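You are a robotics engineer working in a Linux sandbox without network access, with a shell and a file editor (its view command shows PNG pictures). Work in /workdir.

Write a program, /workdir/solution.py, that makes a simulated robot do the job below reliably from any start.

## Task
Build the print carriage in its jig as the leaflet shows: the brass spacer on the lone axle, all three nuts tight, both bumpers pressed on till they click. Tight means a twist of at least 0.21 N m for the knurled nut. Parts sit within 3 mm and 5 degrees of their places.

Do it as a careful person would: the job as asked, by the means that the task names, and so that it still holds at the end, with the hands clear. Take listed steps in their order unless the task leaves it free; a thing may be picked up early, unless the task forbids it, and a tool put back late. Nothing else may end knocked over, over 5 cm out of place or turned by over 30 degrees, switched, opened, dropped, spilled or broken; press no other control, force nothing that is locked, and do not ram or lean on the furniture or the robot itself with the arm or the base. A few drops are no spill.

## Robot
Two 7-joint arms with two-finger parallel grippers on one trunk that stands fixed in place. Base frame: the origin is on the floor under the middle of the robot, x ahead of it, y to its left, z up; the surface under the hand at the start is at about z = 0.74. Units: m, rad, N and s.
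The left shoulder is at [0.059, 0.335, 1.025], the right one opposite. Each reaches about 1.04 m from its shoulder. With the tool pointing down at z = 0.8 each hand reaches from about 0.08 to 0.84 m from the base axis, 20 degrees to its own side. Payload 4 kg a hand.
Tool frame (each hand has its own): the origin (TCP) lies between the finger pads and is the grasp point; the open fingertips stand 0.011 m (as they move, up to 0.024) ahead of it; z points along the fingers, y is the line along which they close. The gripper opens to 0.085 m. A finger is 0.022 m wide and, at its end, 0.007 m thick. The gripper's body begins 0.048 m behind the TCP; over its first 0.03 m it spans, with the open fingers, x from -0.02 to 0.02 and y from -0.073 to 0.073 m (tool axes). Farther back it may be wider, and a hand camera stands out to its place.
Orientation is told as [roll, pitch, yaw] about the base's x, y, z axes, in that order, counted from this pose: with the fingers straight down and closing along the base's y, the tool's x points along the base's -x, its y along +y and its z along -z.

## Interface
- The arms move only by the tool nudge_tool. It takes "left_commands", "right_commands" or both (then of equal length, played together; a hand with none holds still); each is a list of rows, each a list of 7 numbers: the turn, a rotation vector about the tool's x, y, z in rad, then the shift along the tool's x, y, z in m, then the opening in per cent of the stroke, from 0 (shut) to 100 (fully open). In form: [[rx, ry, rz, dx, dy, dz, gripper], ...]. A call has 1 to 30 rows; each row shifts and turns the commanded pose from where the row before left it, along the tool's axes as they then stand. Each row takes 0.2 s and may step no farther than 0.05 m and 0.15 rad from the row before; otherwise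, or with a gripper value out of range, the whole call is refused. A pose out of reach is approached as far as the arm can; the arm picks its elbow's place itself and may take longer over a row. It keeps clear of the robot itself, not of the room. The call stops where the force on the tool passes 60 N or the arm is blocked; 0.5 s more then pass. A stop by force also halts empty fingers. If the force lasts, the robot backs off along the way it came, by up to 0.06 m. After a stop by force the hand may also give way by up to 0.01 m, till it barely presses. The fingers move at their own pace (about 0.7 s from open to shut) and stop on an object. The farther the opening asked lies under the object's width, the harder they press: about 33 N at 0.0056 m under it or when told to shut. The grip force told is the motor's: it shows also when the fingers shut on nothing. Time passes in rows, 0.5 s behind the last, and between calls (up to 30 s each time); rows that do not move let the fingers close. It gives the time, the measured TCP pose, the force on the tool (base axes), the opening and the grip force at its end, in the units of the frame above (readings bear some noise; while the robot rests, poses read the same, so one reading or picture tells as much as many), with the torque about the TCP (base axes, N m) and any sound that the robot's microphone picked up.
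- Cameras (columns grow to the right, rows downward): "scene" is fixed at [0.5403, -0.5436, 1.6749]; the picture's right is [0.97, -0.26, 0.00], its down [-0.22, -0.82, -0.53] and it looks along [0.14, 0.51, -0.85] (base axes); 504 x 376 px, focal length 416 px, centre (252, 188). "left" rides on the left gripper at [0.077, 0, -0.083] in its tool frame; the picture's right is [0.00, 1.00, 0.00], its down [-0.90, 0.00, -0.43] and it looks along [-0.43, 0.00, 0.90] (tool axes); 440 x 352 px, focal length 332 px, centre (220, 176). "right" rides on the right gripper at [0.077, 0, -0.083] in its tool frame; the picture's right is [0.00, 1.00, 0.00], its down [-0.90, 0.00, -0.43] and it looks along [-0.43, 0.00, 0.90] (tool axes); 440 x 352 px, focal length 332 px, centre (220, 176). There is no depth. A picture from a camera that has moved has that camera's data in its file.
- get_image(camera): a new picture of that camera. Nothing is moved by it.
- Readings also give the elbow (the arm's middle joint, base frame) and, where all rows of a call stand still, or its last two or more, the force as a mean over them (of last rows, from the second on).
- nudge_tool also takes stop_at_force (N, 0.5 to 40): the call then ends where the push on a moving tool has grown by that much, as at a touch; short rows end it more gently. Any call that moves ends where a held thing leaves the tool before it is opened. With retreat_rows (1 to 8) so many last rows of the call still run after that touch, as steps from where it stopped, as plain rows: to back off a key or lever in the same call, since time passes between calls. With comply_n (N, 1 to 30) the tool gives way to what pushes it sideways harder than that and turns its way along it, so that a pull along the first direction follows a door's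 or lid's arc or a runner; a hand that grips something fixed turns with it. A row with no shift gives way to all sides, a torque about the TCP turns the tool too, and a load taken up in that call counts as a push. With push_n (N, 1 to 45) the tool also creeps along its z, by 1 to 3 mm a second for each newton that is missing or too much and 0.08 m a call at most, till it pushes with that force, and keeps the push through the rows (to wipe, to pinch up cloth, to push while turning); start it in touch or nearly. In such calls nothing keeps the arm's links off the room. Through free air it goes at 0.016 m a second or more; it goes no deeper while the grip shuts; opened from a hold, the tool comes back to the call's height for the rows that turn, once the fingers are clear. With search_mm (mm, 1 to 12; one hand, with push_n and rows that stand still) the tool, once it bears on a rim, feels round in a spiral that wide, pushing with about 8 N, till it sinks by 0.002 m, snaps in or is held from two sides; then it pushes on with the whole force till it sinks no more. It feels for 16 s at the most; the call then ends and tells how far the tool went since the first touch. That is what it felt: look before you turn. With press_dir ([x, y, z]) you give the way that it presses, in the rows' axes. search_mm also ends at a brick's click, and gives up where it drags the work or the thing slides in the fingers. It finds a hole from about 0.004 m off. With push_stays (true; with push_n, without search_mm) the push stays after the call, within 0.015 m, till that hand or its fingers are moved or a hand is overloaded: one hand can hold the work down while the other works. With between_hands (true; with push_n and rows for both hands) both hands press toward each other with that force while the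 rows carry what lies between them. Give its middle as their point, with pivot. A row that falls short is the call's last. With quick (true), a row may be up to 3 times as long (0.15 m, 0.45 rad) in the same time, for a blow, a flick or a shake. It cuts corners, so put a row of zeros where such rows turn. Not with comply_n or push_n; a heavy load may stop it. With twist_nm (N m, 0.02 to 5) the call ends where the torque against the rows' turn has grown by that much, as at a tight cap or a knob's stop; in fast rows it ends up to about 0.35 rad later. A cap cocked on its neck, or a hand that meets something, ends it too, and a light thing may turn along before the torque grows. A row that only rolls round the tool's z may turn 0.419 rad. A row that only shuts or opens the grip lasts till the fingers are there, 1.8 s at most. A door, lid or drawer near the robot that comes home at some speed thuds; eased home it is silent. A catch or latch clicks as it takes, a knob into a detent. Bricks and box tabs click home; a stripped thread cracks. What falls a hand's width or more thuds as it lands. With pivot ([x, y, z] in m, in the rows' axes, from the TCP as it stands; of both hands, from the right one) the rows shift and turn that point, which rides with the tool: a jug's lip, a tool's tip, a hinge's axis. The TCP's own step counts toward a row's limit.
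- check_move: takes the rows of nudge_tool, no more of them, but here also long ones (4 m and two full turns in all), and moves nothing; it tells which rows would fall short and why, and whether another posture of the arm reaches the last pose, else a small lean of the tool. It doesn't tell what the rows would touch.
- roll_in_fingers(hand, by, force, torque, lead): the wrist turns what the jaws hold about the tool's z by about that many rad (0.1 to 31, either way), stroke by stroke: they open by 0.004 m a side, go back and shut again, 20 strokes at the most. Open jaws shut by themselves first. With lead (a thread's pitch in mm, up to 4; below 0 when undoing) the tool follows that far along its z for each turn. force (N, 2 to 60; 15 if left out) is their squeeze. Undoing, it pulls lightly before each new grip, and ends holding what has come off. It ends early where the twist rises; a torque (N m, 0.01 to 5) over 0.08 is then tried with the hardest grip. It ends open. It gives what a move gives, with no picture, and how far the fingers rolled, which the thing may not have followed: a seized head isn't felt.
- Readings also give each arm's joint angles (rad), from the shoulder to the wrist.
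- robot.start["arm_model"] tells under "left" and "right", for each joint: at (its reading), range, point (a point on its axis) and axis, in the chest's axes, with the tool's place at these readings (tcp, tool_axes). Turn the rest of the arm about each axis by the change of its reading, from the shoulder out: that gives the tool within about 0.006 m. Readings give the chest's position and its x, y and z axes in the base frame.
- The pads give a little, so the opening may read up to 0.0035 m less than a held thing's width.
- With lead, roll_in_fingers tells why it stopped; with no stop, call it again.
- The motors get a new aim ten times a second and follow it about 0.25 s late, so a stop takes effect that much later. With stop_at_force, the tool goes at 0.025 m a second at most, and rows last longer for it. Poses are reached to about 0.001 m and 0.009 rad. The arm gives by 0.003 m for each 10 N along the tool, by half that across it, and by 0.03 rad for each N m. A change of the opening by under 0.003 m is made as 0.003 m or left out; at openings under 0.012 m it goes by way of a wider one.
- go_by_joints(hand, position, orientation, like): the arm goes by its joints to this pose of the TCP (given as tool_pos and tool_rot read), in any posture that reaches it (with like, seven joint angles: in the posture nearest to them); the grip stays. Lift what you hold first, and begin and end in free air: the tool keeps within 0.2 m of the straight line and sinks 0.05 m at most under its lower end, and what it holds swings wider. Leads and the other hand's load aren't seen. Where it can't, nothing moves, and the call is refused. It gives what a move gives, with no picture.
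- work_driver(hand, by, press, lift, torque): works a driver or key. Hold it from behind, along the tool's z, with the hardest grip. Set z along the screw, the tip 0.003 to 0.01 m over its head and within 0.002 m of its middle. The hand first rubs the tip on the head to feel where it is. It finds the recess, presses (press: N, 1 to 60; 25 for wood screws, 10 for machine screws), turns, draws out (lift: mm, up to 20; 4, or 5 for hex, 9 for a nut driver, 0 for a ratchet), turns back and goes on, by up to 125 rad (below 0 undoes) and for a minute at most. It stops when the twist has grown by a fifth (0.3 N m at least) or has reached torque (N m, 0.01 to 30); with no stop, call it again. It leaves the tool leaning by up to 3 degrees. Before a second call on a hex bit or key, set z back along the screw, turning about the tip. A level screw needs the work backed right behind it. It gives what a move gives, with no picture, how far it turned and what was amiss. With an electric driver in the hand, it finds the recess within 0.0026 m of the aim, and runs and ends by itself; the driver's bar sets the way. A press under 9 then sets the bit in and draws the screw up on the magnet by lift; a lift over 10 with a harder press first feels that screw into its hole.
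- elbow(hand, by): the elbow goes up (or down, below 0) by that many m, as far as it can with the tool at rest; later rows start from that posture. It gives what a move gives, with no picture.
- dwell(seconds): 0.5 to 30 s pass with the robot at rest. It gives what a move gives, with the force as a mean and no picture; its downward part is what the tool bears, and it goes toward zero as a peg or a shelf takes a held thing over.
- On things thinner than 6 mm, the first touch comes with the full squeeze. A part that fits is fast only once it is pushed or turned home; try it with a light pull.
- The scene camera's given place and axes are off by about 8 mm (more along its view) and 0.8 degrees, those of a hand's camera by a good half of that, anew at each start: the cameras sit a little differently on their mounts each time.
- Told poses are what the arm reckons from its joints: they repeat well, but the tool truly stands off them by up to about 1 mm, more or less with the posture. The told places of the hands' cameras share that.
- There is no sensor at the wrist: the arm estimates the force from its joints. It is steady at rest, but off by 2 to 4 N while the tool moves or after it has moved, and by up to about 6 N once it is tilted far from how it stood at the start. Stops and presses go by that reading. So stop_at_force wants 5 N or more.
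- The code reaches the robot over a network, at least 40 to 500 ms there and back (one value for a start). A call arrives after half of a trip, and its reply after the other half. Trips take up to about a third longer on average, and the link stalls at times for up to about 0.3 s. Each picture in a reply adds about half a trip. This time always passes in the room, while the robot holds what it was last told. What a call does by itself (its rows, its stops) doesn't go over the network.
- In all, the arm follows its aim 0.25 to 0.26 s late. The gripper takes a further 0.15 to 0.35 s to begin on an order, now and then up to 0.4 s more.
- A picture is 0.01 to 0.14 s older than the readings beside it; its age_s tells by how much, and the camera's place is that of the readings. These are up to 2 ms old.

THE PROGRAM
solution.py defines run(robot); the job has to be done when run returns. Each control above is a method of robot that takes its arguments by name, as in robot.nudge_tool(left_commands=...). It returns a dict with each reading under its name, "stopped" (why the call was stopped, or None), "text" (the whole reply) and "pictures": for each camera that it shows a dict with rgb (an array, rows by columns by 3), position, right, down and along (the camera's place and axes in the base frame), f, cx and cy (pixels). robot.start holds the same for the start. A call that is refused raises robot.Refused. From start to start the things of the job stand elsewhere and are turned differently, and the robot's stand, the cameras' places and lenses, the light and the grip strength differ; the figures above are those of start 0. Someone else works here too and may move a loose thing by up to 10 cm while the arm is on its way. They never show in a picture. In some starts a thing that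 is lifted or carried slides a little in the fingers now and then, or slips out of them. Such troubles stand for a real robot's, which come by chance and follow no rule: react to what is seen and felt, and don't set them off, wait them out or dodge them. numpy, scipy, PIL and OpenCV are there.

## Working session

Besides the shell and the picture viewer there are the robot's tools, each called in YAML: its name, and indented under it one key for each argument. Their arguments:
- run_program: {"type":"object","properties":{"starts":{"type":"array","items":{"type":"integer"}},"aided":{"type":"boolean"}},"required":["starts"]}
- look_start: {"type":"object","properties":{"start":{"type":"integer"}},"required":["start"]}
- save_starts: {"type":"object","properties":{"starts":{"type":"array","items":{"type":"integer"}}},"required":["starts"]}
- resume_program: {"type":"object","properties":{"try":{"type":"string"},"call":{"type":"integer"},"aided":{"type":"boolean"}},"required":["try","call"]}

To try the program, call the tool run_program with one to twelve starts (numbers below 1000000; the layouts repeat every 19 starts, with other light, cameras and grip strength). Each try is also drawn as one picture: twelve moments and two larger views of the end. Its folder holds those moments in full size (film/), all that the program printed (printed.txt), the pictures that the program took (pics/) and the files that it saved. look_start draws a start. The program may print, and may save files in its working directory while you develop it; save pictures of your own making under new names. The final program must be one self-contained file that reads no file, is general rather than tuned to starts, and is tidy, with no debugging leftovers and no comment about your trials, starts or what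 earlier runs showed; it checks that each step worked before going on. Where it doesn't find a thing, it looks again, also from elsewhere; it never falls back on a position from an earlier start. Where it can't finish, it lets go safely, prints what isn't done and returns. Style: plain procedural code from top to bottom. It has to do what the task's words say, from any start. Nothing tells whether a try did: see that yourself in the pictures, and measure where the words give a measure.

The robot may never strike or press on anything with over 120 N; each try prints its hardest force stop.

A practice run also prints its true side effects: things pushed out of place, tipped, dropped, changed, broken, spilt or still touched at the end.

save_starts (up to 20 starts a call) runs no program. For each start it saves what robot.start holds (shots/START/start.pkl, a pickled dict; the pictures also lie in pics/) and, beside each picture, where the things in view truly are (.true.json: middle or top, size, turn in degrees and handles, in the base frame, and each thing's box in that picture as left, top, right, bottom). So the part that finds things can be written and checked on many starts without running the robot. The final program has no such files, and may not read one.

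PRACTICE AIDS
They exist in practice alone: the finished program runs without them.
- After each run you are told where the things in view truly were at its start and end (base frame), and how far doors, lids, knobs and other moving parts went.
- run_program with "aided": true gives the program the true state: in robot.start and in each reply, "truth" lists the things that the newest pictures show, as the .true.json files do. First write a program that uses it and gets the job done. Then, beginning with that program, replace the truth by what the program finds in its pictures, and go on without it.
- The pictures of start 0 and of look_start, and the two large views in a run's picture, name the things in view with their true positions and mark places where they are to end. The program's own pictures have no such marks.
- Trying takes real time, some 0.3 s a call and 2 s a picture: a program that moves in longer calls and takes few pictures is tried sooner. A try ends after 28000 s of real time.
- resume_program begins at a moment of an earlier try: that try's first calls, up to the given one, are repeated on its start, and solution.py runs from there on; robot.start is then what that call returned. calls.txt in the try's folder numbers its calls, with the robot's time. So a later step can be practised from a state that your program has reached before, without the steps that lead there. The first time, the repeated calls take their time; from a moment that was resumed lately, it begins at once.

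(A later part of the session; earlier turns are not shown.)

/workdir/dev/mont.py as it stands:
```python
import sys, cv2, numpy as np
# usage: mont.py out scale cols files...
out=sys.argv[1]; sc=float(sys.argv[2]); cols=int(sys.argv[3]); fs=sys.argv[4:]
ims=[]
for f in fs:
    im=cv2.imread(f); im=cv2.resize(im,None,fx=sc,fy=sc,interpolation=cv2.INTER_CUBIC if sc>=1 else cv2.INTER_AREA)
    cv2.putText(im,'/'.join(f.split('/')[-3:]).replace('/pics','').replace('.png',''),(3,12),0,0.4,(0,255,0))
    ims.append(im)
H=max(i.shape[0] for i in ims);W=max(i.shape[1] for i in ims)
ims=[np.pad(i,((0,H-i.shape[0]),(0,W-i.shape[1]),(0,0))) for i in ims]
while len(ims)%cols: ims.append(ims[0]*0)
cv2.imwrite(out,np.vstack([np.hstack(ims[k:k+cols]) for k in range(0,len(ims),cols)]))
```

View /workdir/dev/a.png

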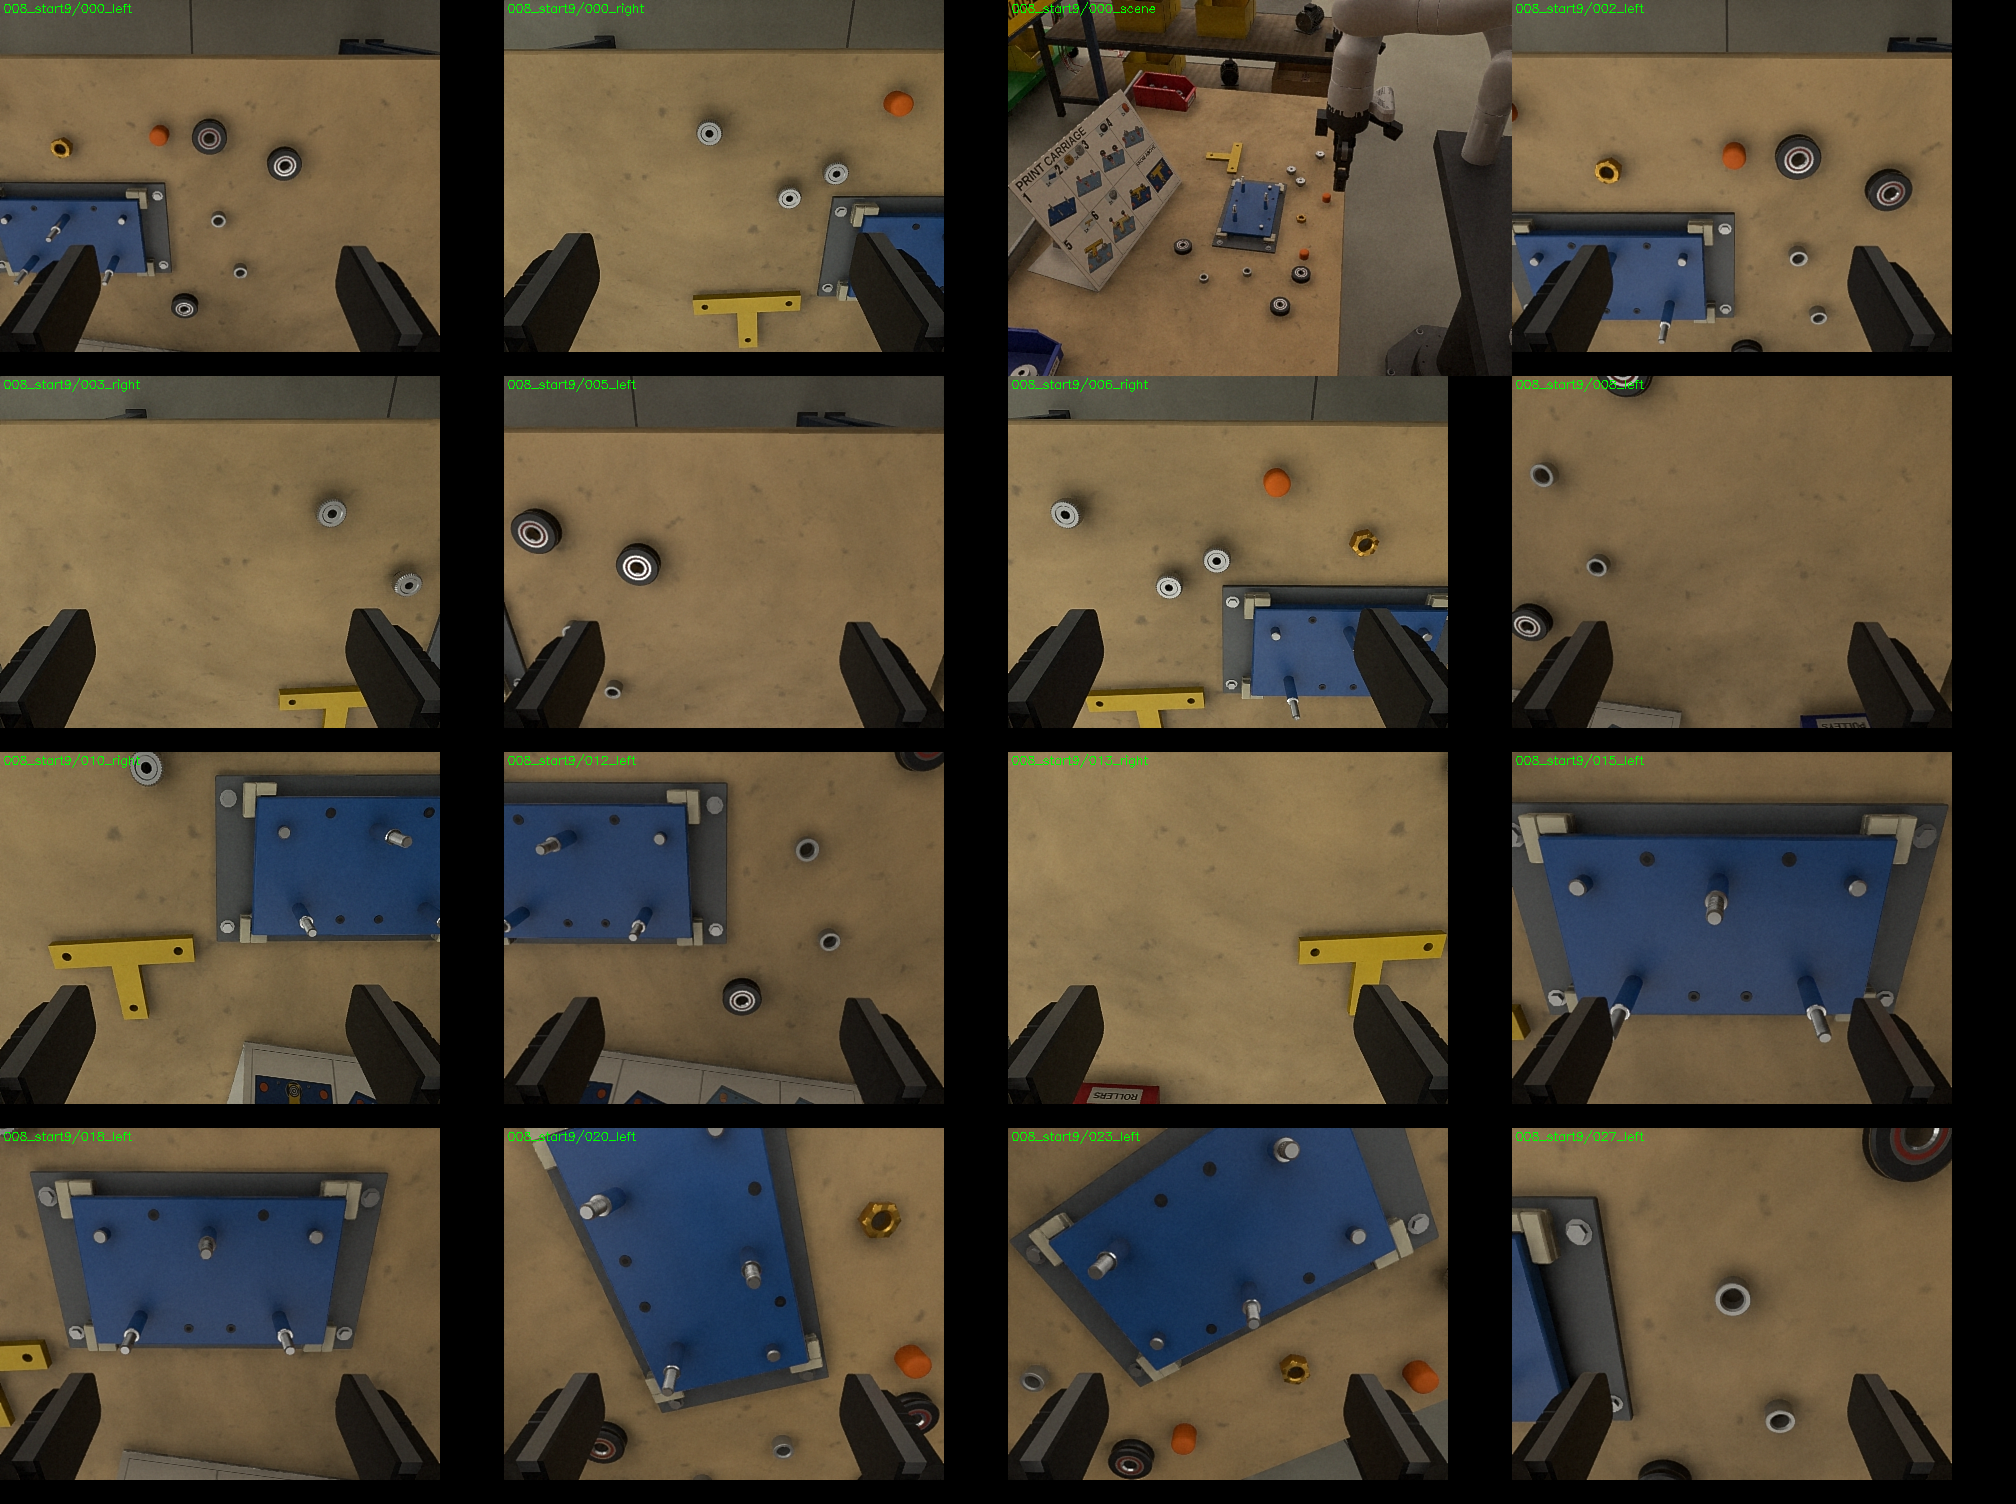

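```bash
cd /workdir && ls runs/003_start0/pics/*.png runs/004_start0/pics/*.png runs/005_start2/pics/*.png runs/006_start2/pics/*.png runs/007_start2/pics/*.png | tr '\n' ' '; python dev/mont.py dev/a.png 0.9 5 $(ls runs/004_start0/pics/*.png runs/005_start2/pics/*.png runs/006_start2/pics/*.png | grep -v scene | grep -v 000_ | head -30)
```

```text
runs/003_start0/pics/000_left.png runs/003_start0/pics/000_right.png runs/003_start0/pics/000_scene.png runs/003_start0/pics/064_left.png runs/003_start0/pics/067_left.png runs/003_start0/pics/072_left.png runs/003_start0/pics/075_left.png runs/003_start0/pics/078_left.png runs/004_start0/pics/000_left.png runs/004_start0/pics/000_right.png runs/004_start0/pics/000_scene.png runs/004_start0/pics/012_left.png runs/004_start0/pics/015_left.png runs/004_start0/pics/018_left.png runs/004_start0/pics/029_left.png runs/004_start0/pics/032_left.png runs/004_start0/pics/035_left.png runs/004_start0/pics/046_left.png runs/004_start0/pics/049_left.png runs/004_start0/pics/052_left.png runs/004_start0/pics/063_left.png runs/004_start0/pics/066_left.png runs/004_start0/pics/069_left.png runs/004_start0/pics/080_left.png runs/004_start0/pics/083_left.png runs/004_start0/pics/086_left.png runs/004_start0/pics/097_left.png runs/004_start0/pics/100_left.png runs/004_start0/pics/103_left.png runs/004_start0/pics/115_right.png runs/004_start0/pics/118_right.png runs/004_start0/pics/121_right.png runs/004_start0/pics/131_right.png runs/004_start0/pics/134_right.png runs/004_start0/pics/137_right.png runs/004_start0/pics/139_right.png runs/004_start0/pics/141_right.png runs/004_start0/pics/144_right.png runs/005_start2/pics/000_left.png runs/005_start2/pics/000_right.png runs/005_start2/pics/000_scene.png runs/005_start2/pics/093_right.png runs/005_start2/pics/097_right.png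 runs/005_start2/pics/100_right.png runs/005_start2/pics/103_right.png runs/005_start2/pics/115_right.png runs/005_start2/pics/117_right.png runs/005_start2/pics/120_right.png runs/005_start2/pics/122_right.png runs/005_start2/pics/124_right.png runs/005_start2/pics/126_right.png runs/006_start2/pics/117_right.png runs/006_start2/pics/119_right.png runs/006_start2/pics/122_right.png runs/006_start2/pics/125_right.png runs/006_start2/pics/128_right.png runs/006_start2/pics/131_right.png runs/006_start2/pics/143_right.png runs/006_start2/pics/145_right.png runs/006_start2/pics/148_right.png runs/006_start2/pics/151_right.png runs/006_start2/pics/154_right.png runs/006_start2/pics/157_right.png runs/007_start2/pics/159_right.png runs/007_start2/pics/171_right.png runs/007_start2/pics/176_right.png runs/007_start2/pics/181_right.png runs/007_start2/pics/187_right.png runs/007_start2/pics/192_right.png runs/007_start2/pics/197_right.png runs/007_start2/pics/200_right.png runs/007_start2/pics/205_right.png runs/007_start2/pics/210_right.png runs/007_start2/pics/215_right.png runs/007_start2/pics/218_right.png runs/007_start2/pics/221_right.png runs/007_start2/pics/223_right.png runs/007_start2/pics/226_right.png runs/007_start2/pics/228_right.png 
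```

View /workdir/dev/a.png

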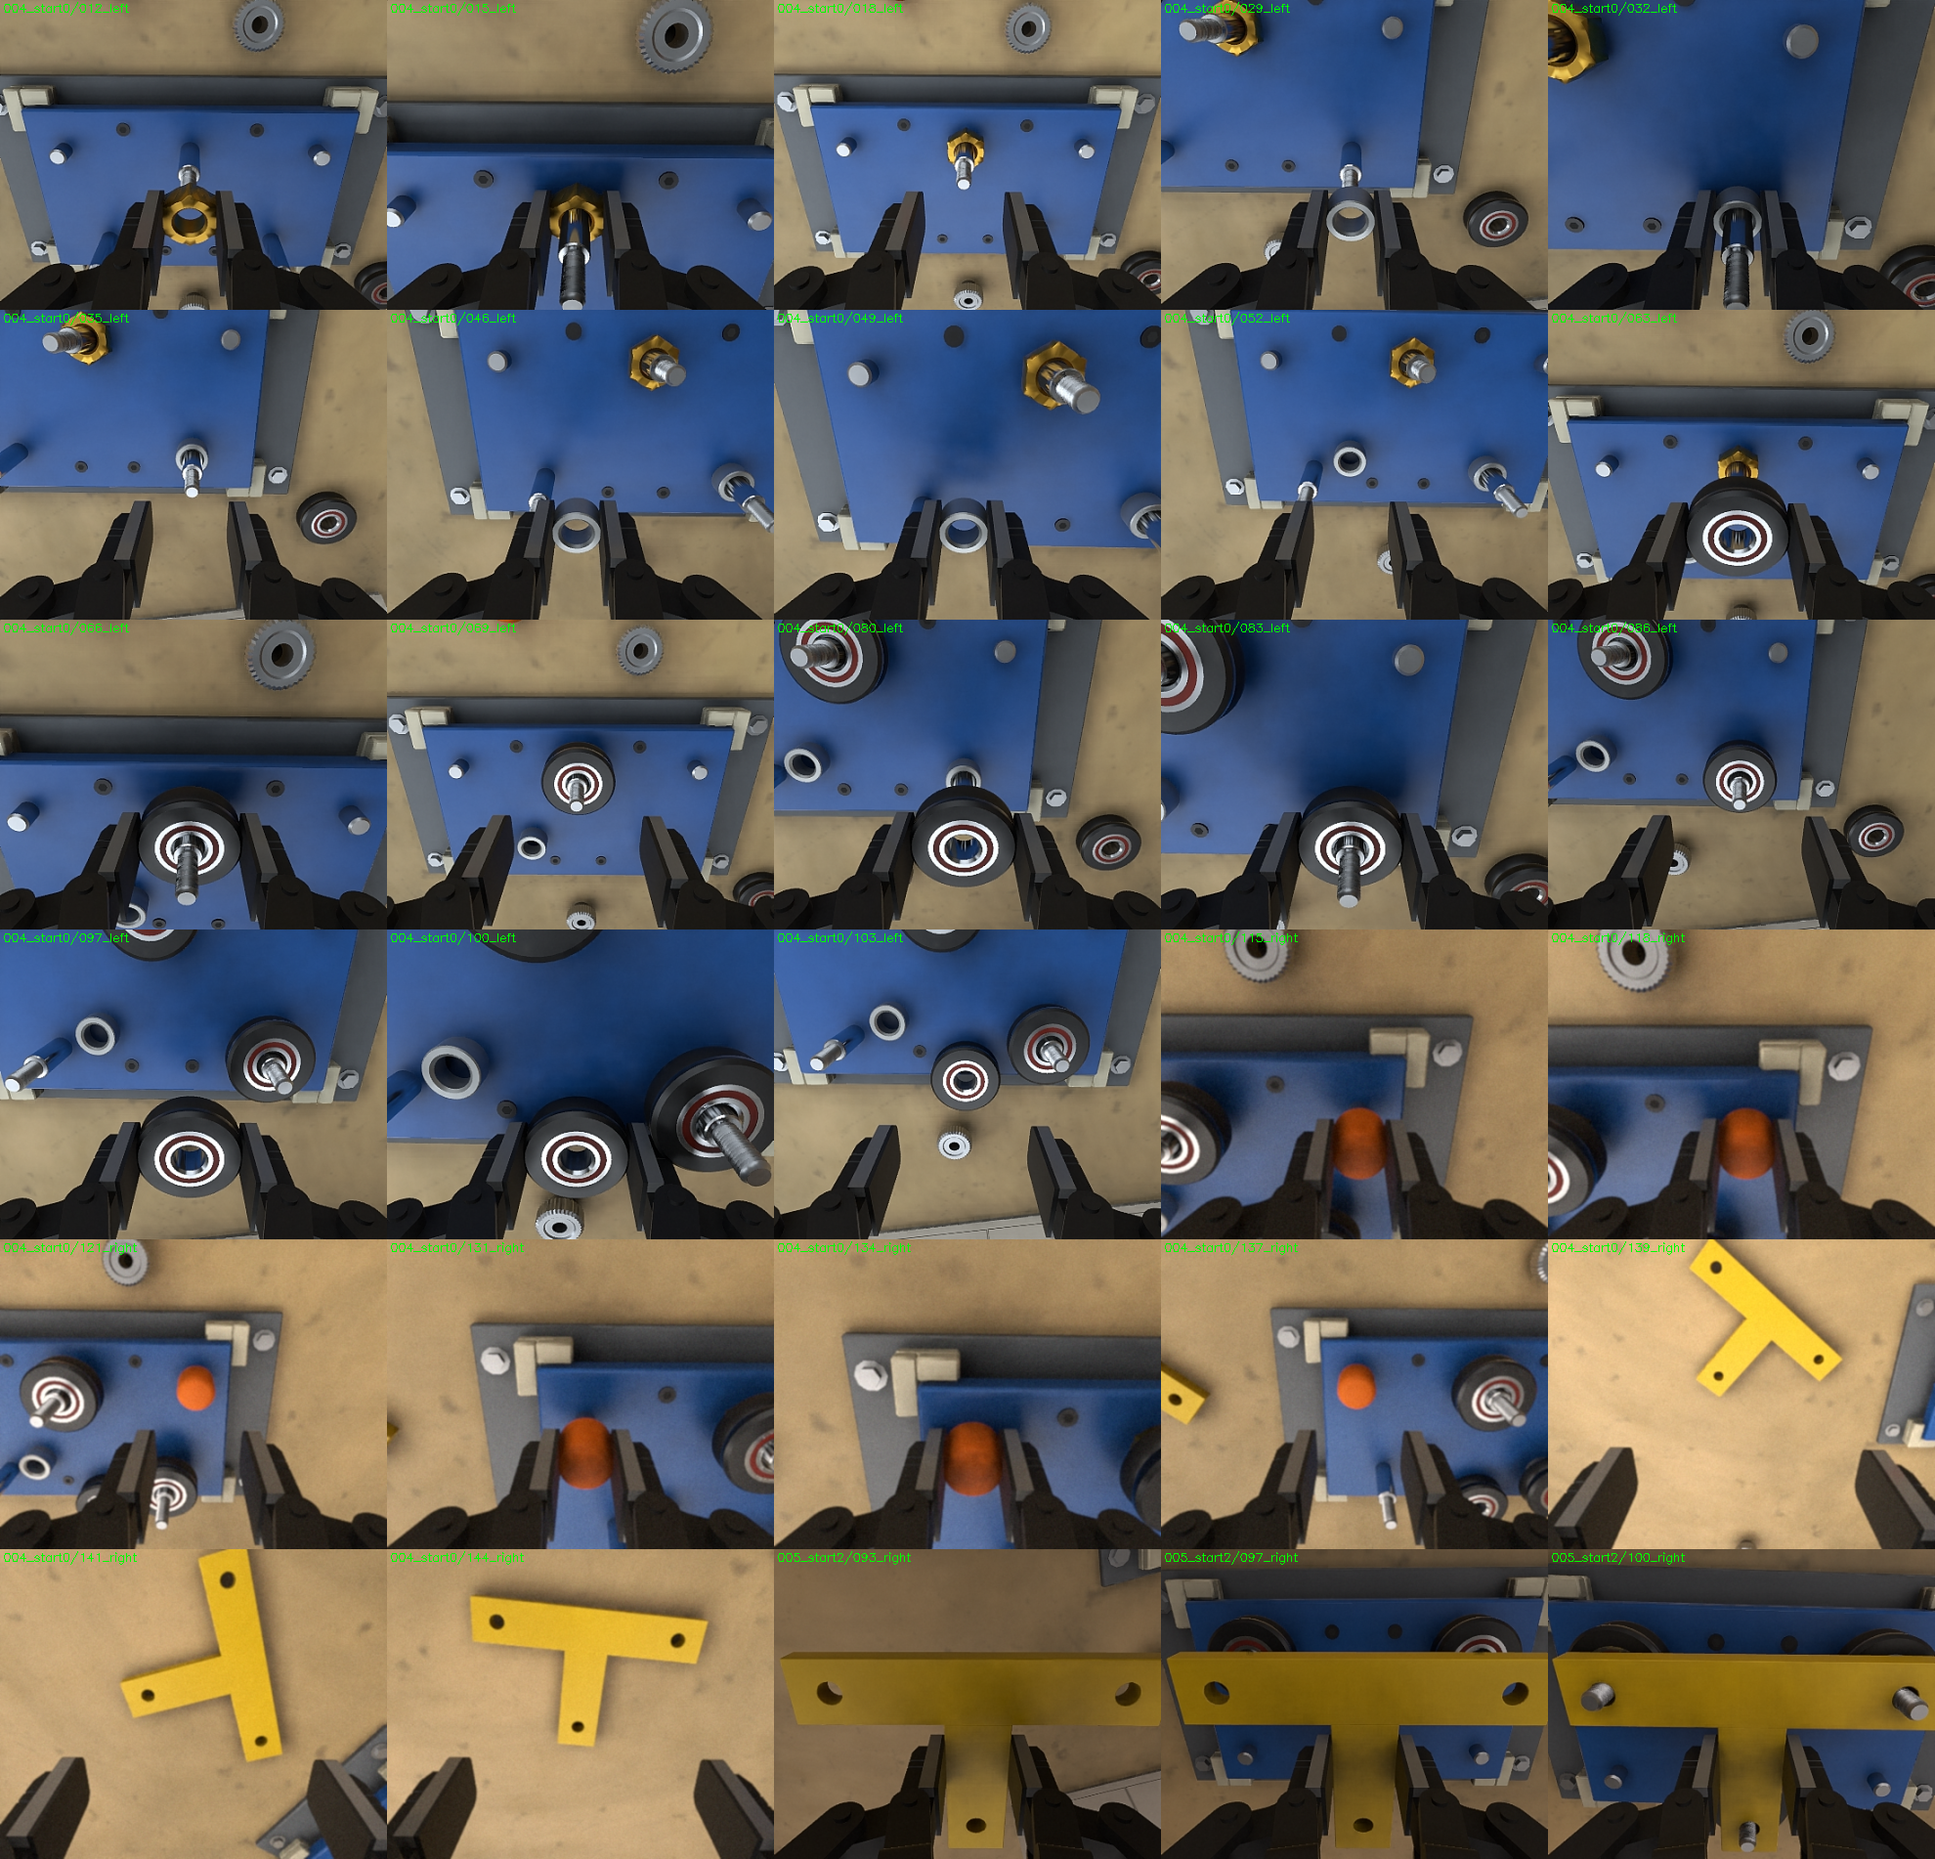

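```bash
cd /workdir && for r in 006_start2 007_start2; do echo == $r; grep -v '^$' runs/$r/printed.txt | cut -c1-420 | head -60; done
```

```text
== 006_start2
clock: 206.8
left_tool_pos: [0.45, 0.3997, 0.9494]
left_tool_rot: [0.002, -0.002, -0.002]
left_wrist_force: [1.3, -0.2, -0.9]
left_moment: [0.13, 0.28, 0.04]
left_width: 0.0847
left_grip_force: 0.1
left_joint angles: [-0.829, 0.469, -0.923, 1.794, 0.421, 1.087, 2.901]
left_elbow: [0.1799, 0.472, 1.4021]
right_tool_pos: [0.4935, 0.0731, 0.8753]
right_tool_rot: [0.009, 0.002, -3.133]
right_wrist_force: [2.6, -0.3, 0.5]
right_moment: [-0.16, 0.29, -0.07]
right_width: 0.0425
right_grip_force: 0.0
right_joint angles: [0.859, 0.817, 0.222, 1.183, -0.168, 1.162, -0.63]
right_elbow: [0.2651, -0.0998, 1.312]
right joints allow a turn about the tool's z of: [2.793, -4.189]
chest position: [0.0001, 0.0001, 1.0247]
chest axes: [[1.0, 0.0, 0.0], [0.0, 1.0, 0.0], [0.0, 0.0, 1.0]]
gbj right [0.4903, 0.0798, 0.9] [0.0, 0.002, 3.141] F [3.2, 0.0, 0.4] [-0.12, 0.52, -0.14] w 0.0425 0.1 208.0 []
gbj right [0.4899, 0.08, 0.9005] [0.0, 0.002, 3.141] F [3.5, 0.3, 0.4] [-0.19, 0.49, -0.08] w 0.0425 0.1 209.0 []
gbj right [0.4902, -0.0004, 0.9201] [-0.002, 0.0, -0.002] F [1.6, -0.5, 1.0] [-0.05, 0.2, -0.14] w 0.0425 0.0 217.2 []
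clock: 217.2
left_tool_pos: [0.45, 0.3997, 0.9494]
left_tool_rot: [0.002, -0.002, -0.002]
left_wrist_force: [1.2, 0.0, -1.0]
left_moment: [0.09, 0.27, 0.09]
left_width: 0.0847
left_grip_force: 0.0
left_joint angles: [-0.829, 0.469, -0.923, 1.794, 0.421, 1.087, 2.901]
left_elbow: [0.18, 0.4719, 1.4021]
right_tool_pos: [0.4902, -0.0004, 0.9201]
right_tool_rot: [-0.002, 0.0, -0.002]
right_wrist_force: [1.6, -0.5, 1.0]
right_moment: [-0.05, 0.2, -0.14]
right_width: 0.0425
right_grip_force: 0.0
right_joint angles: [0.117, 0.969, -1.211, 1.316, 0.894, 1.435, 1.869]
right_elbow: [0.4019, -0.2989, 1.2679]
chest position: [0.0001, 0.0001, 1.0247]
chest axes: [[1.0, 0.0, 0.0], [0.0, 1.0, 0.0], [0.0, 0.0, 1.0]]
close right [0.6398, -0.0169, 0.7693] [0.002, -0.002, 0.0] F [3.4, -0.1, 2.7] [0.01, 0.46, -0.06] w 0.0274 30.6 224.4 []
over right [0.4553, 0.081, 0.8487] [0.002, -0.002, 0.0] F [1.8, -0.2, 0.4] [-0.1, 0.14, -0.15] w 0.0274 30.7 231.0 []
   truth [('guide wheel', [0.454, 0.079, 0.783], 25.0, 0), ('hex wheel spacer', [0.454, 0.079, 0.77], 121.0, 0), ('knurled nut', [0.455, 0.081, 0.828], 102.0, 0)]
down right [0.4544, 0.0803, 0.8418] [0.0, -0.002, 0.0] F [1.5, 0.3, 1.0] [-0.11, 0.28, 0.06] w 0.0266 30.7 233.6 ["stopped in row 7 (right hand): the force on the tool changed by as much as was asked; the commanded pose now lies on the row's line, as far along as the tool got"]
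   truth [('guide wheel', [0.455, 0.08, 0.783], 24.0, 0), ('hex wheel spacer', [0.455, 0.08, 0.77], 120.0, 0), ('knurled nut', [0.454, 0.08, 0.821], 105.0, 0)]
roll right [0.4533, 0.0803, 0.8389] [-0.008, 0.005, 0.876] F [1.9, -0.8, 0.3] [-0.03, 0.33, 0.03] w 0.0411 0.0 300.6 ['fingers rolled: 17.977', 'strokes: 6']
   truth [('guide wheel', [0.455, 0.08, 0.783], 24.0, 0), ('hex wheel spacer', [0.455, 0.08, 0.77], 120.0, 0), ('knurled nut', [0.454, 0.08, 0.818], 155.0, 0)]
[1.091, 0.848, 0.536, 1.342, -0.438, 1.073, -2.761]
roll right [0.4539, 0.0808, 0.8362] [0.0, 0.011, 0.705] F [1.6, -1.0, 1.0] [0.06, 0.27, -0.09] w 0.0411 0.1 361.1 ['fingers rolled: 12.741', 'strokes: 5']
   truth [('guide wheel', [0.455, 0.08, 0.783], 24.0, 0), ('hex wheel spacer', [0.455, 0.08, 0.77], 120.0, 0), ('knurled nut', [0.454, 0.08, 0.815], 146.0, 0)]
[1.119, 0.873, 0.613, 1.333, -0.515, 1.107, -2.878]
roll right [0.4537, 0.0805, 0.8355] [0.007, -0.004, -2.3] F [2.4, 0.4, 1.5] [-0.17, 0.36, -0.04] w 0.0411 0.1 412.1 ['fingers rolled: 6.964', 'strokes: 5', 'stopped: the twist at the wrist rose to the torque asked for']
   truth [('guide wheel', [0.455, 0.08, 0.783], 24.0, 0), ('hex wheel spacer', [0.455, 0.08, 0.77], 120.0, 0), ('knurled nut', [0.454, 0.08, 0.814], 93.0, 0)]
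[0.703, 0.824, -0.195, 1.323, 0.176, 1.014, -0.091]
   truth [('guide wheel', [0.455, 0.08, 0.783], 24.0, 0), ('hex wheel spacer', [0.455, 0.08, 0.77], 120.0, 0), ('knurled nut', [0.454, 0.08, 0.814], 93.0, 0)]
off right [0.455, 0.0794, 0.8783] [-0.002, -0.002, 0.003] F [2.0, 1.3, 2.0] [-0.34, 0.29, -0.04] w 0.0485 0.0 420.2 []
off right [0.3063, -0.0094, 0.8816] [0.002, -0.002, 0.0] F [2.7, 0.2, 1.0] [-0.06, 0.48, 0.02] w 0.0485 0.1 423.0 []
close right [0.3073, -0.0096, 0.768] [0.0, 0.002, 0.0] F [0.9, 0.8, 1.7] [-0.23, 0.19, 0.11] w 0.0274 30.4 429.2 []
== 007_start2
gbj right [0.5241, 0.022, 0.8796] [0.003, 0.002, 0.497] F [1.5, 0.1, -0.5] [-0.2, 0.25, -0.01] w 0.0411 0.0 632.0 []
free+ yaw 0.454 j7 2.316 M 0.04 0.0411 0.0 None None
free+ yaw 0.405 j7 2.269 M 0.06 0.0411 0.1 None None
free+ yaw 0.353 j7 2.222 M 0.11 0.0411 0.2 None None
free+ yaw 0.304 j7 2.176 M 0.06 0.0411 0.0 None None
free- yaw 0.345 j7 2.217 M 0.07 0.0411 0.0 None None
free- yaw 0.403 j7 2.265 M 0.05 0.0411 0.1 None None
free- yaw 0.449 j7 2.307 M -0.07 0.0411 0.1 None None
free- yaw 0.499 j7 2.356 M -0.07 0.0411 0.1 None None
close yaw 0.505 j7 2.328 M 0.02 0.0281 30.9 None None
   truth [('guide wheel', [0.524, 0.022, 0.783], 140.0, 0), ('knurled nut', [0.524, 0.022, 0.814], -28.0, 0)]
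turn yaw 0.484 j7 2.307 M 0.15 0.0281 30.5 None None
turn yaw 0.459 j7 2.285 M 0.14 0.0278 30.6 None None
turn yaw 0.435 j7 2.262 M 0.05 0.0278 31.0 None None
turn yaw 0.406 j7 2.231 M 0.17 0.0278 30.8 None None
   truth [('guide wheel', [0.524, 0.022, 0.783], 140.0, 0), ('knurled nut', [0.524, 0.022, 0.814], -28.0, 0)]
turn yaw 0.382 j7 2.21 M 0.08 0.0278 30.7 None None
turn yaw 0.354 j7 2.182 M 0.17 0.0274 30.5 None None
turn yaw 0.33 j7 2.162 M 0.2 0.0274 30.8 None None
turn yaw 0.309 j7 2.143 M 0.28 0.0274 30.8 None None
   truth [('guide wheel', [0.524, 0.022, 0.783], 140.0, 0), ('knurled nut', [0.524, 0.022, 0.814], -28.0, 0)]
turn yaw 0.29 j7 2.122 M 0.35 0.0274 30.9 None None
turn yaw 0.26 j7 2.096 M 0.41 0.0274 30.9 None None
turn yaw 0.244 j7 2.08 M 0.47 0.0274 30.7 None None
turn yaw 0.218 j7 2.056 M 0.42 0.0274 30.6 None None
   truth [('guide wheel', [0.524, 0.022, 0.783], 140.0, 0), ('knurled nut', [0.524, 0.022, 0.814], -29.0, 0)]
turn yaw 0.19 j7 2.03 M 0.52 0.0278 30.9 None None
turn yaw 0.162 j7 2.004 M 0.51 0.0278 30.4 None None
turn yaw 0.061 j7 1.904 M 0.29 0.0281 30.6 None None
turn yaw -0.038 j7 1.805 M 0.18 0.0281 31.0 None None
   truth [('guide wheel', [0.524, 0.022, 0.783], 140.0, 0), ('knurled nut', [0.524, 0.022, 0.814], -30.0, 0)]
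turn yaw -0.145 j7 1.709 M 0.13 0.0278 31.3 None None
turn yaw -0.241 j7 1.621 M 0.19 0.0274 31.6 None None
turn yaw -0.331 j7 1.534 M 0.43 0.0278 30.3 None None
turn yaw -0.436 j7 1.433 M 0.34 0.0281 31.0 None None
   truth [('guide wheel', [0.524, 0.022, 0.783], 139.0, 0), ('knurled nut', [0.524, 0.022, 0.814], -31.0, 0)]
turn yaw -0.54 j7 1.342 M 0.39 0.0281 30.7 None None
turn yaw -0.642 j7 1.237 M 0.14 0.0278 30.2 None None
   truth [('guide wheel', [0.524, 0.022, 0.783], 139.0, 0), ('knurled nut', [0.524, 0.022, 0.814], -31.0, 0)]
back yaw -0.618 j7 1.262 M -0.32 0.0281 30.8 None None
back yaw -0.574 j7 1.304 M -0.2 0.0281 30.5 None None
back yaw -0.534 j7 1.34 M -0.21 0.0281 30.6 None None
back yaw -0.492 j7 1.381 M -0.21 0.0281 30.4 None None
   truth [('guide wheel', [0.524, 0.023, 0.783], 140.0, 0), ('knurled nut', [0.524, 0.022, 0.814], -30.0, 0)]
back yaw -0.454 j7 1.417 M -0.27 0.0281 30.7 None None
back yaw -0.415 j7 1.454 M -0.2 0.0281 31.0 None None
back yaw -0.37 j7 1.497 M -0.19 0.0278 31.2 None None
back yaw -0.335 j7 1.531 M -0.12 0.0278 31.0 None None
   truth [('guide wheel', [0.524, 0.023, 0.783], 140.0, 0), ('knurled nut', [0.524, 0.022, 0.814], -29.0, 0)]
back yaw -0.288 j7 1.576 M 0.05 0.0274 30.9 None None
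back yaw -0.257 j7 1.607 M -0.23 0.0274 30.6 None None
back yaw -0.218 j7 1.641 M -0.32 0.0274 31.2 None None
back yaw -0.176 j7 1.681 M -0.31 0.0274 30.7 None None
   truth [('guide wheel', [0.524, 0.023, 0.783], 140.0, 0), ('knurled nut', [0.524, 0.022, 0.814], -27.0, 0)]
back yaw -0.138 j7 1.714 M -0.42 0.0274 30.3 None None
back yaw -0.096 j7 1.754 M -0.36 0.0274 30.5 None None
   truth [('guide wheel', [0.524, 0.023, 0.783], 140.0, 0), ('knurled nut', [0.524, 0.022, 0.814], -23.0, 0)]
roll 0.3 right [0.5246, 0.022, 0.8332] [0.009, -0.007, -0.152] F [2.4, -2.0, 0.0] [0.14, 0.28, -0.02] w 0.0411 0.0 696.2 ['fingers rolled: 0.035', 'strokes: 2', 'stopped: the twist at the wrist rose to the torque asked for']
   truth [('guide wheel', [0.524, 0.022, 0.783], 140.0, 0), ('knurled nut', [0.524, 0.022, 0.814], -24.0, 0)]
roll 0.4 right [0.5247, 0.0219, 0.833] [0.005, -0.007, -0.286] F [2.2, -0.5, 0.6] [-0.02, 0.39, 0.04] w 0.0411 0.0 708.9 ['fingers rolled: 0.14', 'strokes: 2', 'stopped: the twist at the wrist rose to the torque asked for']
```

```bash
cd /workdir && for r in 004_start0 005_start2; do echo == $r; grep -v '^$' runs/$r/printed.txt | grep -i -v truth | cut -c1-330 | tail -42; done; ls runs/006_start2; tail -30 runs/006_start2/calls.txt | cut -c1-200
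```

```text
== 004_start0
close left [0.6238, 0.3963, 0.7661] [0.002, 0.003, -0.363] F [-0.9, 1.3, 3.0] [-0.23, -0.14, 0.04] w 0.0229 32.9 8.9 []
over left [0.6055, -0.019, 0.8445] [-0.002, 0.002, -0.002] F [-1.1, -0.1, 1.3] [-0.08, -0.27, -0.09] w 0.0229 32.7 14.5 []
push left [0.6035, -0.0195, 0.7901] [-0.002, 0.0, -0.002] F [-2.6, -0.2, 2.5] [0.09, -0.28, 0.03] w 0.0229 32.8 19.6 ['the left tool went since the first touch: [-0.0005, 0.0006, -0.0296]', 'stopped in row 2 (left hand): it sank and bears again, or is held from two sides; the commanded pose is now the measured one']
close left [0.5979, 0.2768, 0.7655] [-0.002, 0.0, -0.002] F [-2.0, 1.5, 1.2] [-0.17, -0.29, -0.01] w 0.0207 32.5 29.1 []
over left [0.6764, 0.0385, 0.8445] [-0.002, 0.0, -0.002] F [-1.2, 0.3, 2.2] [0.0, -0.18, 0.06] w 0.0207 32.6 33.8 []
push left [0.6744, 0.0376, 0.7888] [0.001, -0.005, 0.002] F [-0.4, 1.7, 1.1] [-0.29, -0.22, -0.07] w 0.0204 32.8 40.4 ['the left tool went since the first touch: [-0.0014, -0.0001, -0.0307]', 'stopped in row 2 (left hand): it sank and bears again, or is held from two sides; the commanded pose is now the measured one']
close left [0.4832, 0.2707, 0.7654] [0.003, 0.0, 0.002] F [-0.8, -1.0, 0.5] [0.16, -0.41, -0.03] w 0.0207 32.9 50.2 []
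over left [0.6647, -0.0574, 0.844] [0.0, -0.003, 0.0] F [-0.8, 0.6, 2.1] [-0.08, -0.35, -0.15] w 0.0204 32.9 56.0 []
push left [0.6632, -0.0549, 0.8127] [-0.021, -0.014, -0.004] F [-1.3, -0.3, 1.3] [0.01, -0.37, 0.08] w 0.0204 32.6 61.0 ['the left tool went since the first touch: [-0.0014, 0.0024, -0.0204]', 'stopped in row 2 (left hand): it sank and bears again, or is held from two sides; the commanded pose is now the measured one']
close left [0.7469, 0.2691, 0.7648] [0.005, 0.0, 0.005] F [-0.9, -0.1, 0.8] [-0.03, -0.34, -0.03] w 0.044 32.8 71.7 []
over left [0.6052, -0.0201, 0.8422] [0.005, 0.0, 0.005] F [0.0, 0.1, 1.6] [-0.06, -0.22, -0.15] w 0.044 32.7 76.6 []
push left [0.6023, -0.0195, 0.8008] [0.002, -0.017, 0.005] F [-1.4, 0.6, 0.0] [-0.16, -0.45, -0.06] w 0.044 32.7 86.4 ['the left tool went since the first touch: [-0.0019, 0.0014, -0.0001]', 'stopped in row 2 (left hand): it sank and bears again, or is held from two sides; the commanded pose is now the measured one']
close left [0.4748, 0.1741, 0.7635] [-0.002, 0.0, -0.004] F [0.5, -0.4, 1.7] [0.12, 0.01, 0.11] w 0.0437 32.4 96.2 []
over left [0.6737, 0.0386, 0.8425] [-0.002, 0.0, -0.004] F [-1.5, -0.1, 1.7] [-0.02, -0.32, 0.04] w 0.0437 32.1 100.7 []
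push left [0.6729, 0.0381, 0.7995] [-0.005, -0.021, 0.003] F [1.4, -0.1, 0.8] [-0.05, -0.04, -0.19] w 0.0437 32.2 112.3 ['the left tool went since the first touch: [-0.0013, -0.0001, -0.0001]', 'stopped in row 2 (left hand): it sank and bears again, or is held from two sides; the commanded pose is now the measured one']
close left [0.7389, 0.1471, 0.7638] [0.002, -0.002, 0.005] F [-1.3, 0.0, 3.5] [0.05, -0.48, -0.05] w 0.0433 32.4 121.6 []
over left [0.6968, -0.0021, 0.8429] [-0.003, -0.002, 0.004] F [-1.1, 1.5, 1.2] [-0.23, -0.3, 0.12] w 0.0433 32.2 127.4 []
push left [0.6989, -0.0083, 0.7877] [0.006, 0.002, 0.014] F [-0.1, -0.8, 2.6] [0.03, -0.25, -0.04] w 0.0433 32.3 138.4 ['the left tool went since the first touch: [0.0011, -0.0064, -0.0249]', 'stopped in row 2 (left hand): it sank and bears again, or is held from two sides; the commanded pose is now the measured one']
close right [0.4563, -0.1193, 0.769] [0.0, 0.003, -0.002] F [-0.3, 0.5, 0.3] [-0.15, -0.21, 0.1] w 0.02 32.7 153.2 []
over right [0.6054, 0.0585, 0.8074] [0.0, 0.002, -0.002] F [0.1, 0.8, 0.5] [-0.13, -0.12, 0.05] w 0.0218 33.2 158.7 []
push right [0.6038, 0.0578, 0.7933] [0.002, 0.007, -0.005] F [0.0, 0.9, 1.7] [-0.03, 0.01, -0.12] w 0.0226 32.6 163.2 ['the right tool went since the first touch: [-0.0015, -0.0004, -0.01]', 'heard: snap', 'stopped in row 2 (right hand): it sank and bears again, or is held from two sides; the commanded pose is now the measured o
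close right [0.5064, -0.062, 0.7683] [0.0, -0.003, 0.005] F [-0.9, 1.0, 0.9] [-0.11, -0.18, 0.05] w 0.02 32.4 174.0 []
over right [0.6051, -0.0985, 0.8087] [0.0, -0.004, 0.005] F [-2.4, 1.1, -0.5] [-0.18, -0.48, 0.09] w 0.0218 33.1 178.6 []
push right [0.6046, -0.0986, 0.7883] [-0.004, -0.002, 0.008] F [-3.0, 0.4, 3.2] [-0.2, -0.28, 0.08] w 0.0226 32.8 183.3 ['the right tool went since the first touch: [-0.0005, -0.0002, -0.0133]', 'heard: snap', 'stopped in row 2 (right hand): it sank and bears again, or is held from two sides; the commanded pose is now the measur
== 005_start2
close left [0.369, 0.297, 0.7657] [0.0, -0.002, -0.227] F [0.5, 0.9, 0.4] [-0.02, 0.32, 0.05] w 0.0229 31.1 10.3 []
push left [0.454, 0.0785, 0.789] [0.007, -0.007, 0.002] F [8.4, 9.1, 5.5] [0.03, 0.51, 0.09] w 0.0229 30.8 36.4 ['the left tool went since the first touch: [-0.0009, -0.001, -0.0005]']
close left [0.2868, 0.1957, 0.7642] [-0.009, 0.005, -0.007] F [-0.3, -1.1, 3.9] [0.31, 0.03, -0.14] w 0.0207 31.1 47.2 []
push left [0.5175, 0.1372, 0.788] [0.0, 0.0, -0.002] F [-0.5, 1.6, 2.0] [-0.22, -0.07, 0.01] w 0.0204 30.8 59.5 ['the left tool went since the first touch: [-0.0016, 0.0049, -0.051]', 'stopped in row 2 (left hand): it sank and bears again, or is held from two sides; the commanded pose is now the measured one']
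close left [0.4033, 0.3468, 0.7661] [0.0, -0.002, -0.002] F [0.8, 0.5, 1.1] [-0.04, 0.28, 0.12] w 0.0207 30.4 70.3 []
push left [0.5232, 0.021, 0.7884] [0.005, -0.017, 0.039] F [12.9, 6.9, 7.1] [0.14, 0.25, -0.09] w 0.0204 30.6 96.7 ['the left tool went since the first touch: [-0.002, -0.001, -0.0018]']
close left [0.6139, 0.3093, 0.7622] [0.0, 0.007, -0.007] F [1.8, 2.0, 7.5] [0.18, 0.49, -0.1] w 0.0437 30.9 108.5 []
push left [0.4481, 0.0767, 0.8171] [0.009, 0.009, -0.009] F [1.2, 1.1, -1.6] [-0.06, 0.39, 0.01] w 0.0437 30.3 118.9 ['the left tool went since the first touch: [0.0014, 0.0023, -0.0202]', 'stopped in row 2 (left hand): it sank and bears again, or is held from two sides; the commanded pose is now the measured one']
close left [0.3197, 0.068, 0.7641] [0.0, 0.003, 0.0] F [1.3, -1.7, 0.1] [0.2, 0.4, 0.13] w 0.0433 30.4 129.7 []
push left [0.5242, 0.1379, 0.7998] [0.001, 0.004, -0.002] F [-0.7, -0.4, 1.9] [0.12, 0.1, 0.06] w 0.0433 30.6 139.2 ['the left tool went since the first touch: [-0.0001, 0.0003, -0.0174]', 'stopped in row 2 (left hand): it sank and bears again, or is held from two sides; the commanded pose is now the measured one']
close left [0.4612, 0.2528, 0.7642] [0.002, -0.003, -0.002] F [-0.6, -0.2, 3.6] [0.1, 0.11, -0.01] w 0.0437 30.7 149.9 []
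push left [0.5241, 0.022, 0.8004] [0.002, -0.002, -0.003] F [0.9, 0.3, -0.4] [-0.02, 0.46, 0.04] w 0.0437 30.3 159.6 ['the left tool went since the first touch: [-0.0002, 0.0005, -0.0175]', 'stopped in row 2 (left hand): it sank and bears again, or is held from two sides; the commanded pose is now the measured one']
yoke {'name': 'wheel yoke', 'centre': [0.61, -0.16, 0.745], 'size': [0.148, 0.1, 0.01], 'yaw': 75.0, 'tilt': 0, 'foot_top_z': [0.74, 0.75]} -0.2617993877991494 True
close right [0.6057, -0.1579, 0.7654] [0.0, 0.0, -0.255] F [1.3, 0.3, 2.1] [-0.17, 0.13, 0.01] w 0.0281 30.9 175.0 []
hi right [0.4904, 0.0806, 0.8791] [0.0, -0.004, 3.138] F [2.0, -1.3, 0.0] [0.23, 0.23, 0.04] w 0.0281 30.3 181.9 []
over right [0.4908, 0.0808, 0.8441] [-0.002, -0.004, -3.142] F [0.4, 0.3, 0.8] [-0.13, 0.1, 0.08] w 0.0281 30.3 183.5 []
push right [0.4915, 0.0799, 0.8184] [-0.011, -0.004, -3.107] F [-0.3, 8.8, 7.6] [-0.48, 0.38, -0.55] w 0.0281 31.2 202.7 ['the right tool went since the first touch: [0.0001, -0.001, -0.0018]']
close right [0.5958, 0.0123, 0.7635] [-0.011, 0.002, 0.087] F [1.2, 0.4, 0.9] [-0.16, 0.15, 0.03] w 0.0 22.8 220.9 []
over right [0.4226, 0.0847, 0.8399] [-0.011, 0.004, 0.096] F [2.7, 0.6, 2.3] [-0.16, 0.49, 0.13] w 0.0 22.7 227.5 []
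push right [0.4161, 0.0886, 0.7872] [-0.01, -0.005, 0.098] F [1.2, 1.1, 2.1] [-0.24, 0.13, 0.12] w 0.0 22.7 237.2 ['the right tool went since the first touch: [-0.0058, 0.0031, -0.0263]', 'stopped in row 2 (right hand): it sank and bears again, or is held from two sides; the commanded pose is now the measured one']
roll right [0.4162, 0.0888, 0.7873] [-0.009, -0.005, 0.098] F [1.1, 1.4, 1.3] [-0.22, 0.15, 0.13] w 0.0 22.9 240.0 ['fingers rolled: 0.0', 'strokes: 0', 'stopped: the jaws are shut, and hold nothing']
roll right [0.4162, 0.0888, 0.7873] [-0.009, -0.005, 0.098] F [1.0, 1.3, 1.3] [-0.23, 0.16, 0.17] w 0.0 23.3 242.8 ['fingers rolled: 0.0', 'strokes: 0', 'stopped: the jaws are shut, and hold nothing']
roll right [0.4162, 0.0888, 0.7873] [-0.009, -0.005, 0.098] F [1.0, 1.3, 1.3] [-0.24, 0.14, 0.12] w 0.0 23.3 245.5 ['fingers rolled: 0.0', 'strokes: 0', 'stopped: the jaws are shut, and hold nothing']
roll right [0.4162, 0.0888, 0.7873] [-0.009, -0.005, 0.098] F [0.9, 1.3, 1.2] [-0.23, 0.12, 0.14] w 0.0 23.0 248.3 ['fingers rolled: 0.0', 'strokes: 0', 'stopped: the jaws are shut, and hold nothing']
calls.txt
film
film.png
pics
printed.txt
solution.py
98 301.0 s get_image
99 361.1 s roll_in_fingers
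100 361.4 s get_image
101 412.1 s roll_in_fingers
102 412.4 s get_image
103 413.6 s nudge_tool
104 415.5 s nudge_tool
105 415.8 s get_image
106 420.2 s nudge_tool
107 421.2 s nudge_tool
108 423.0 s nudge_tool
109 424.2 s nudge_tool
110 425.6 s nudge_tool
111 427.1 s nudge_tool
112 429.2 s nudge_tool
113 430.8 s nudge_tool
114 432.9 s nudge_tool
115 434.7 s nudge_tool
116 435.0 s get_image
117 437.0 s nudge_tool
118 437.4 s get_image
119 504.8 s roll_in_fingers
120 505.1 s get_image
121 566.9 s roll_in_fingers
122 567.2 s get_image
123 621.1 s roll_in_fingers
124 621.4 s get_image
125 622.6 s nudge_tool
126 624.0 s nudge_tool
127 624.3 s get_image
```

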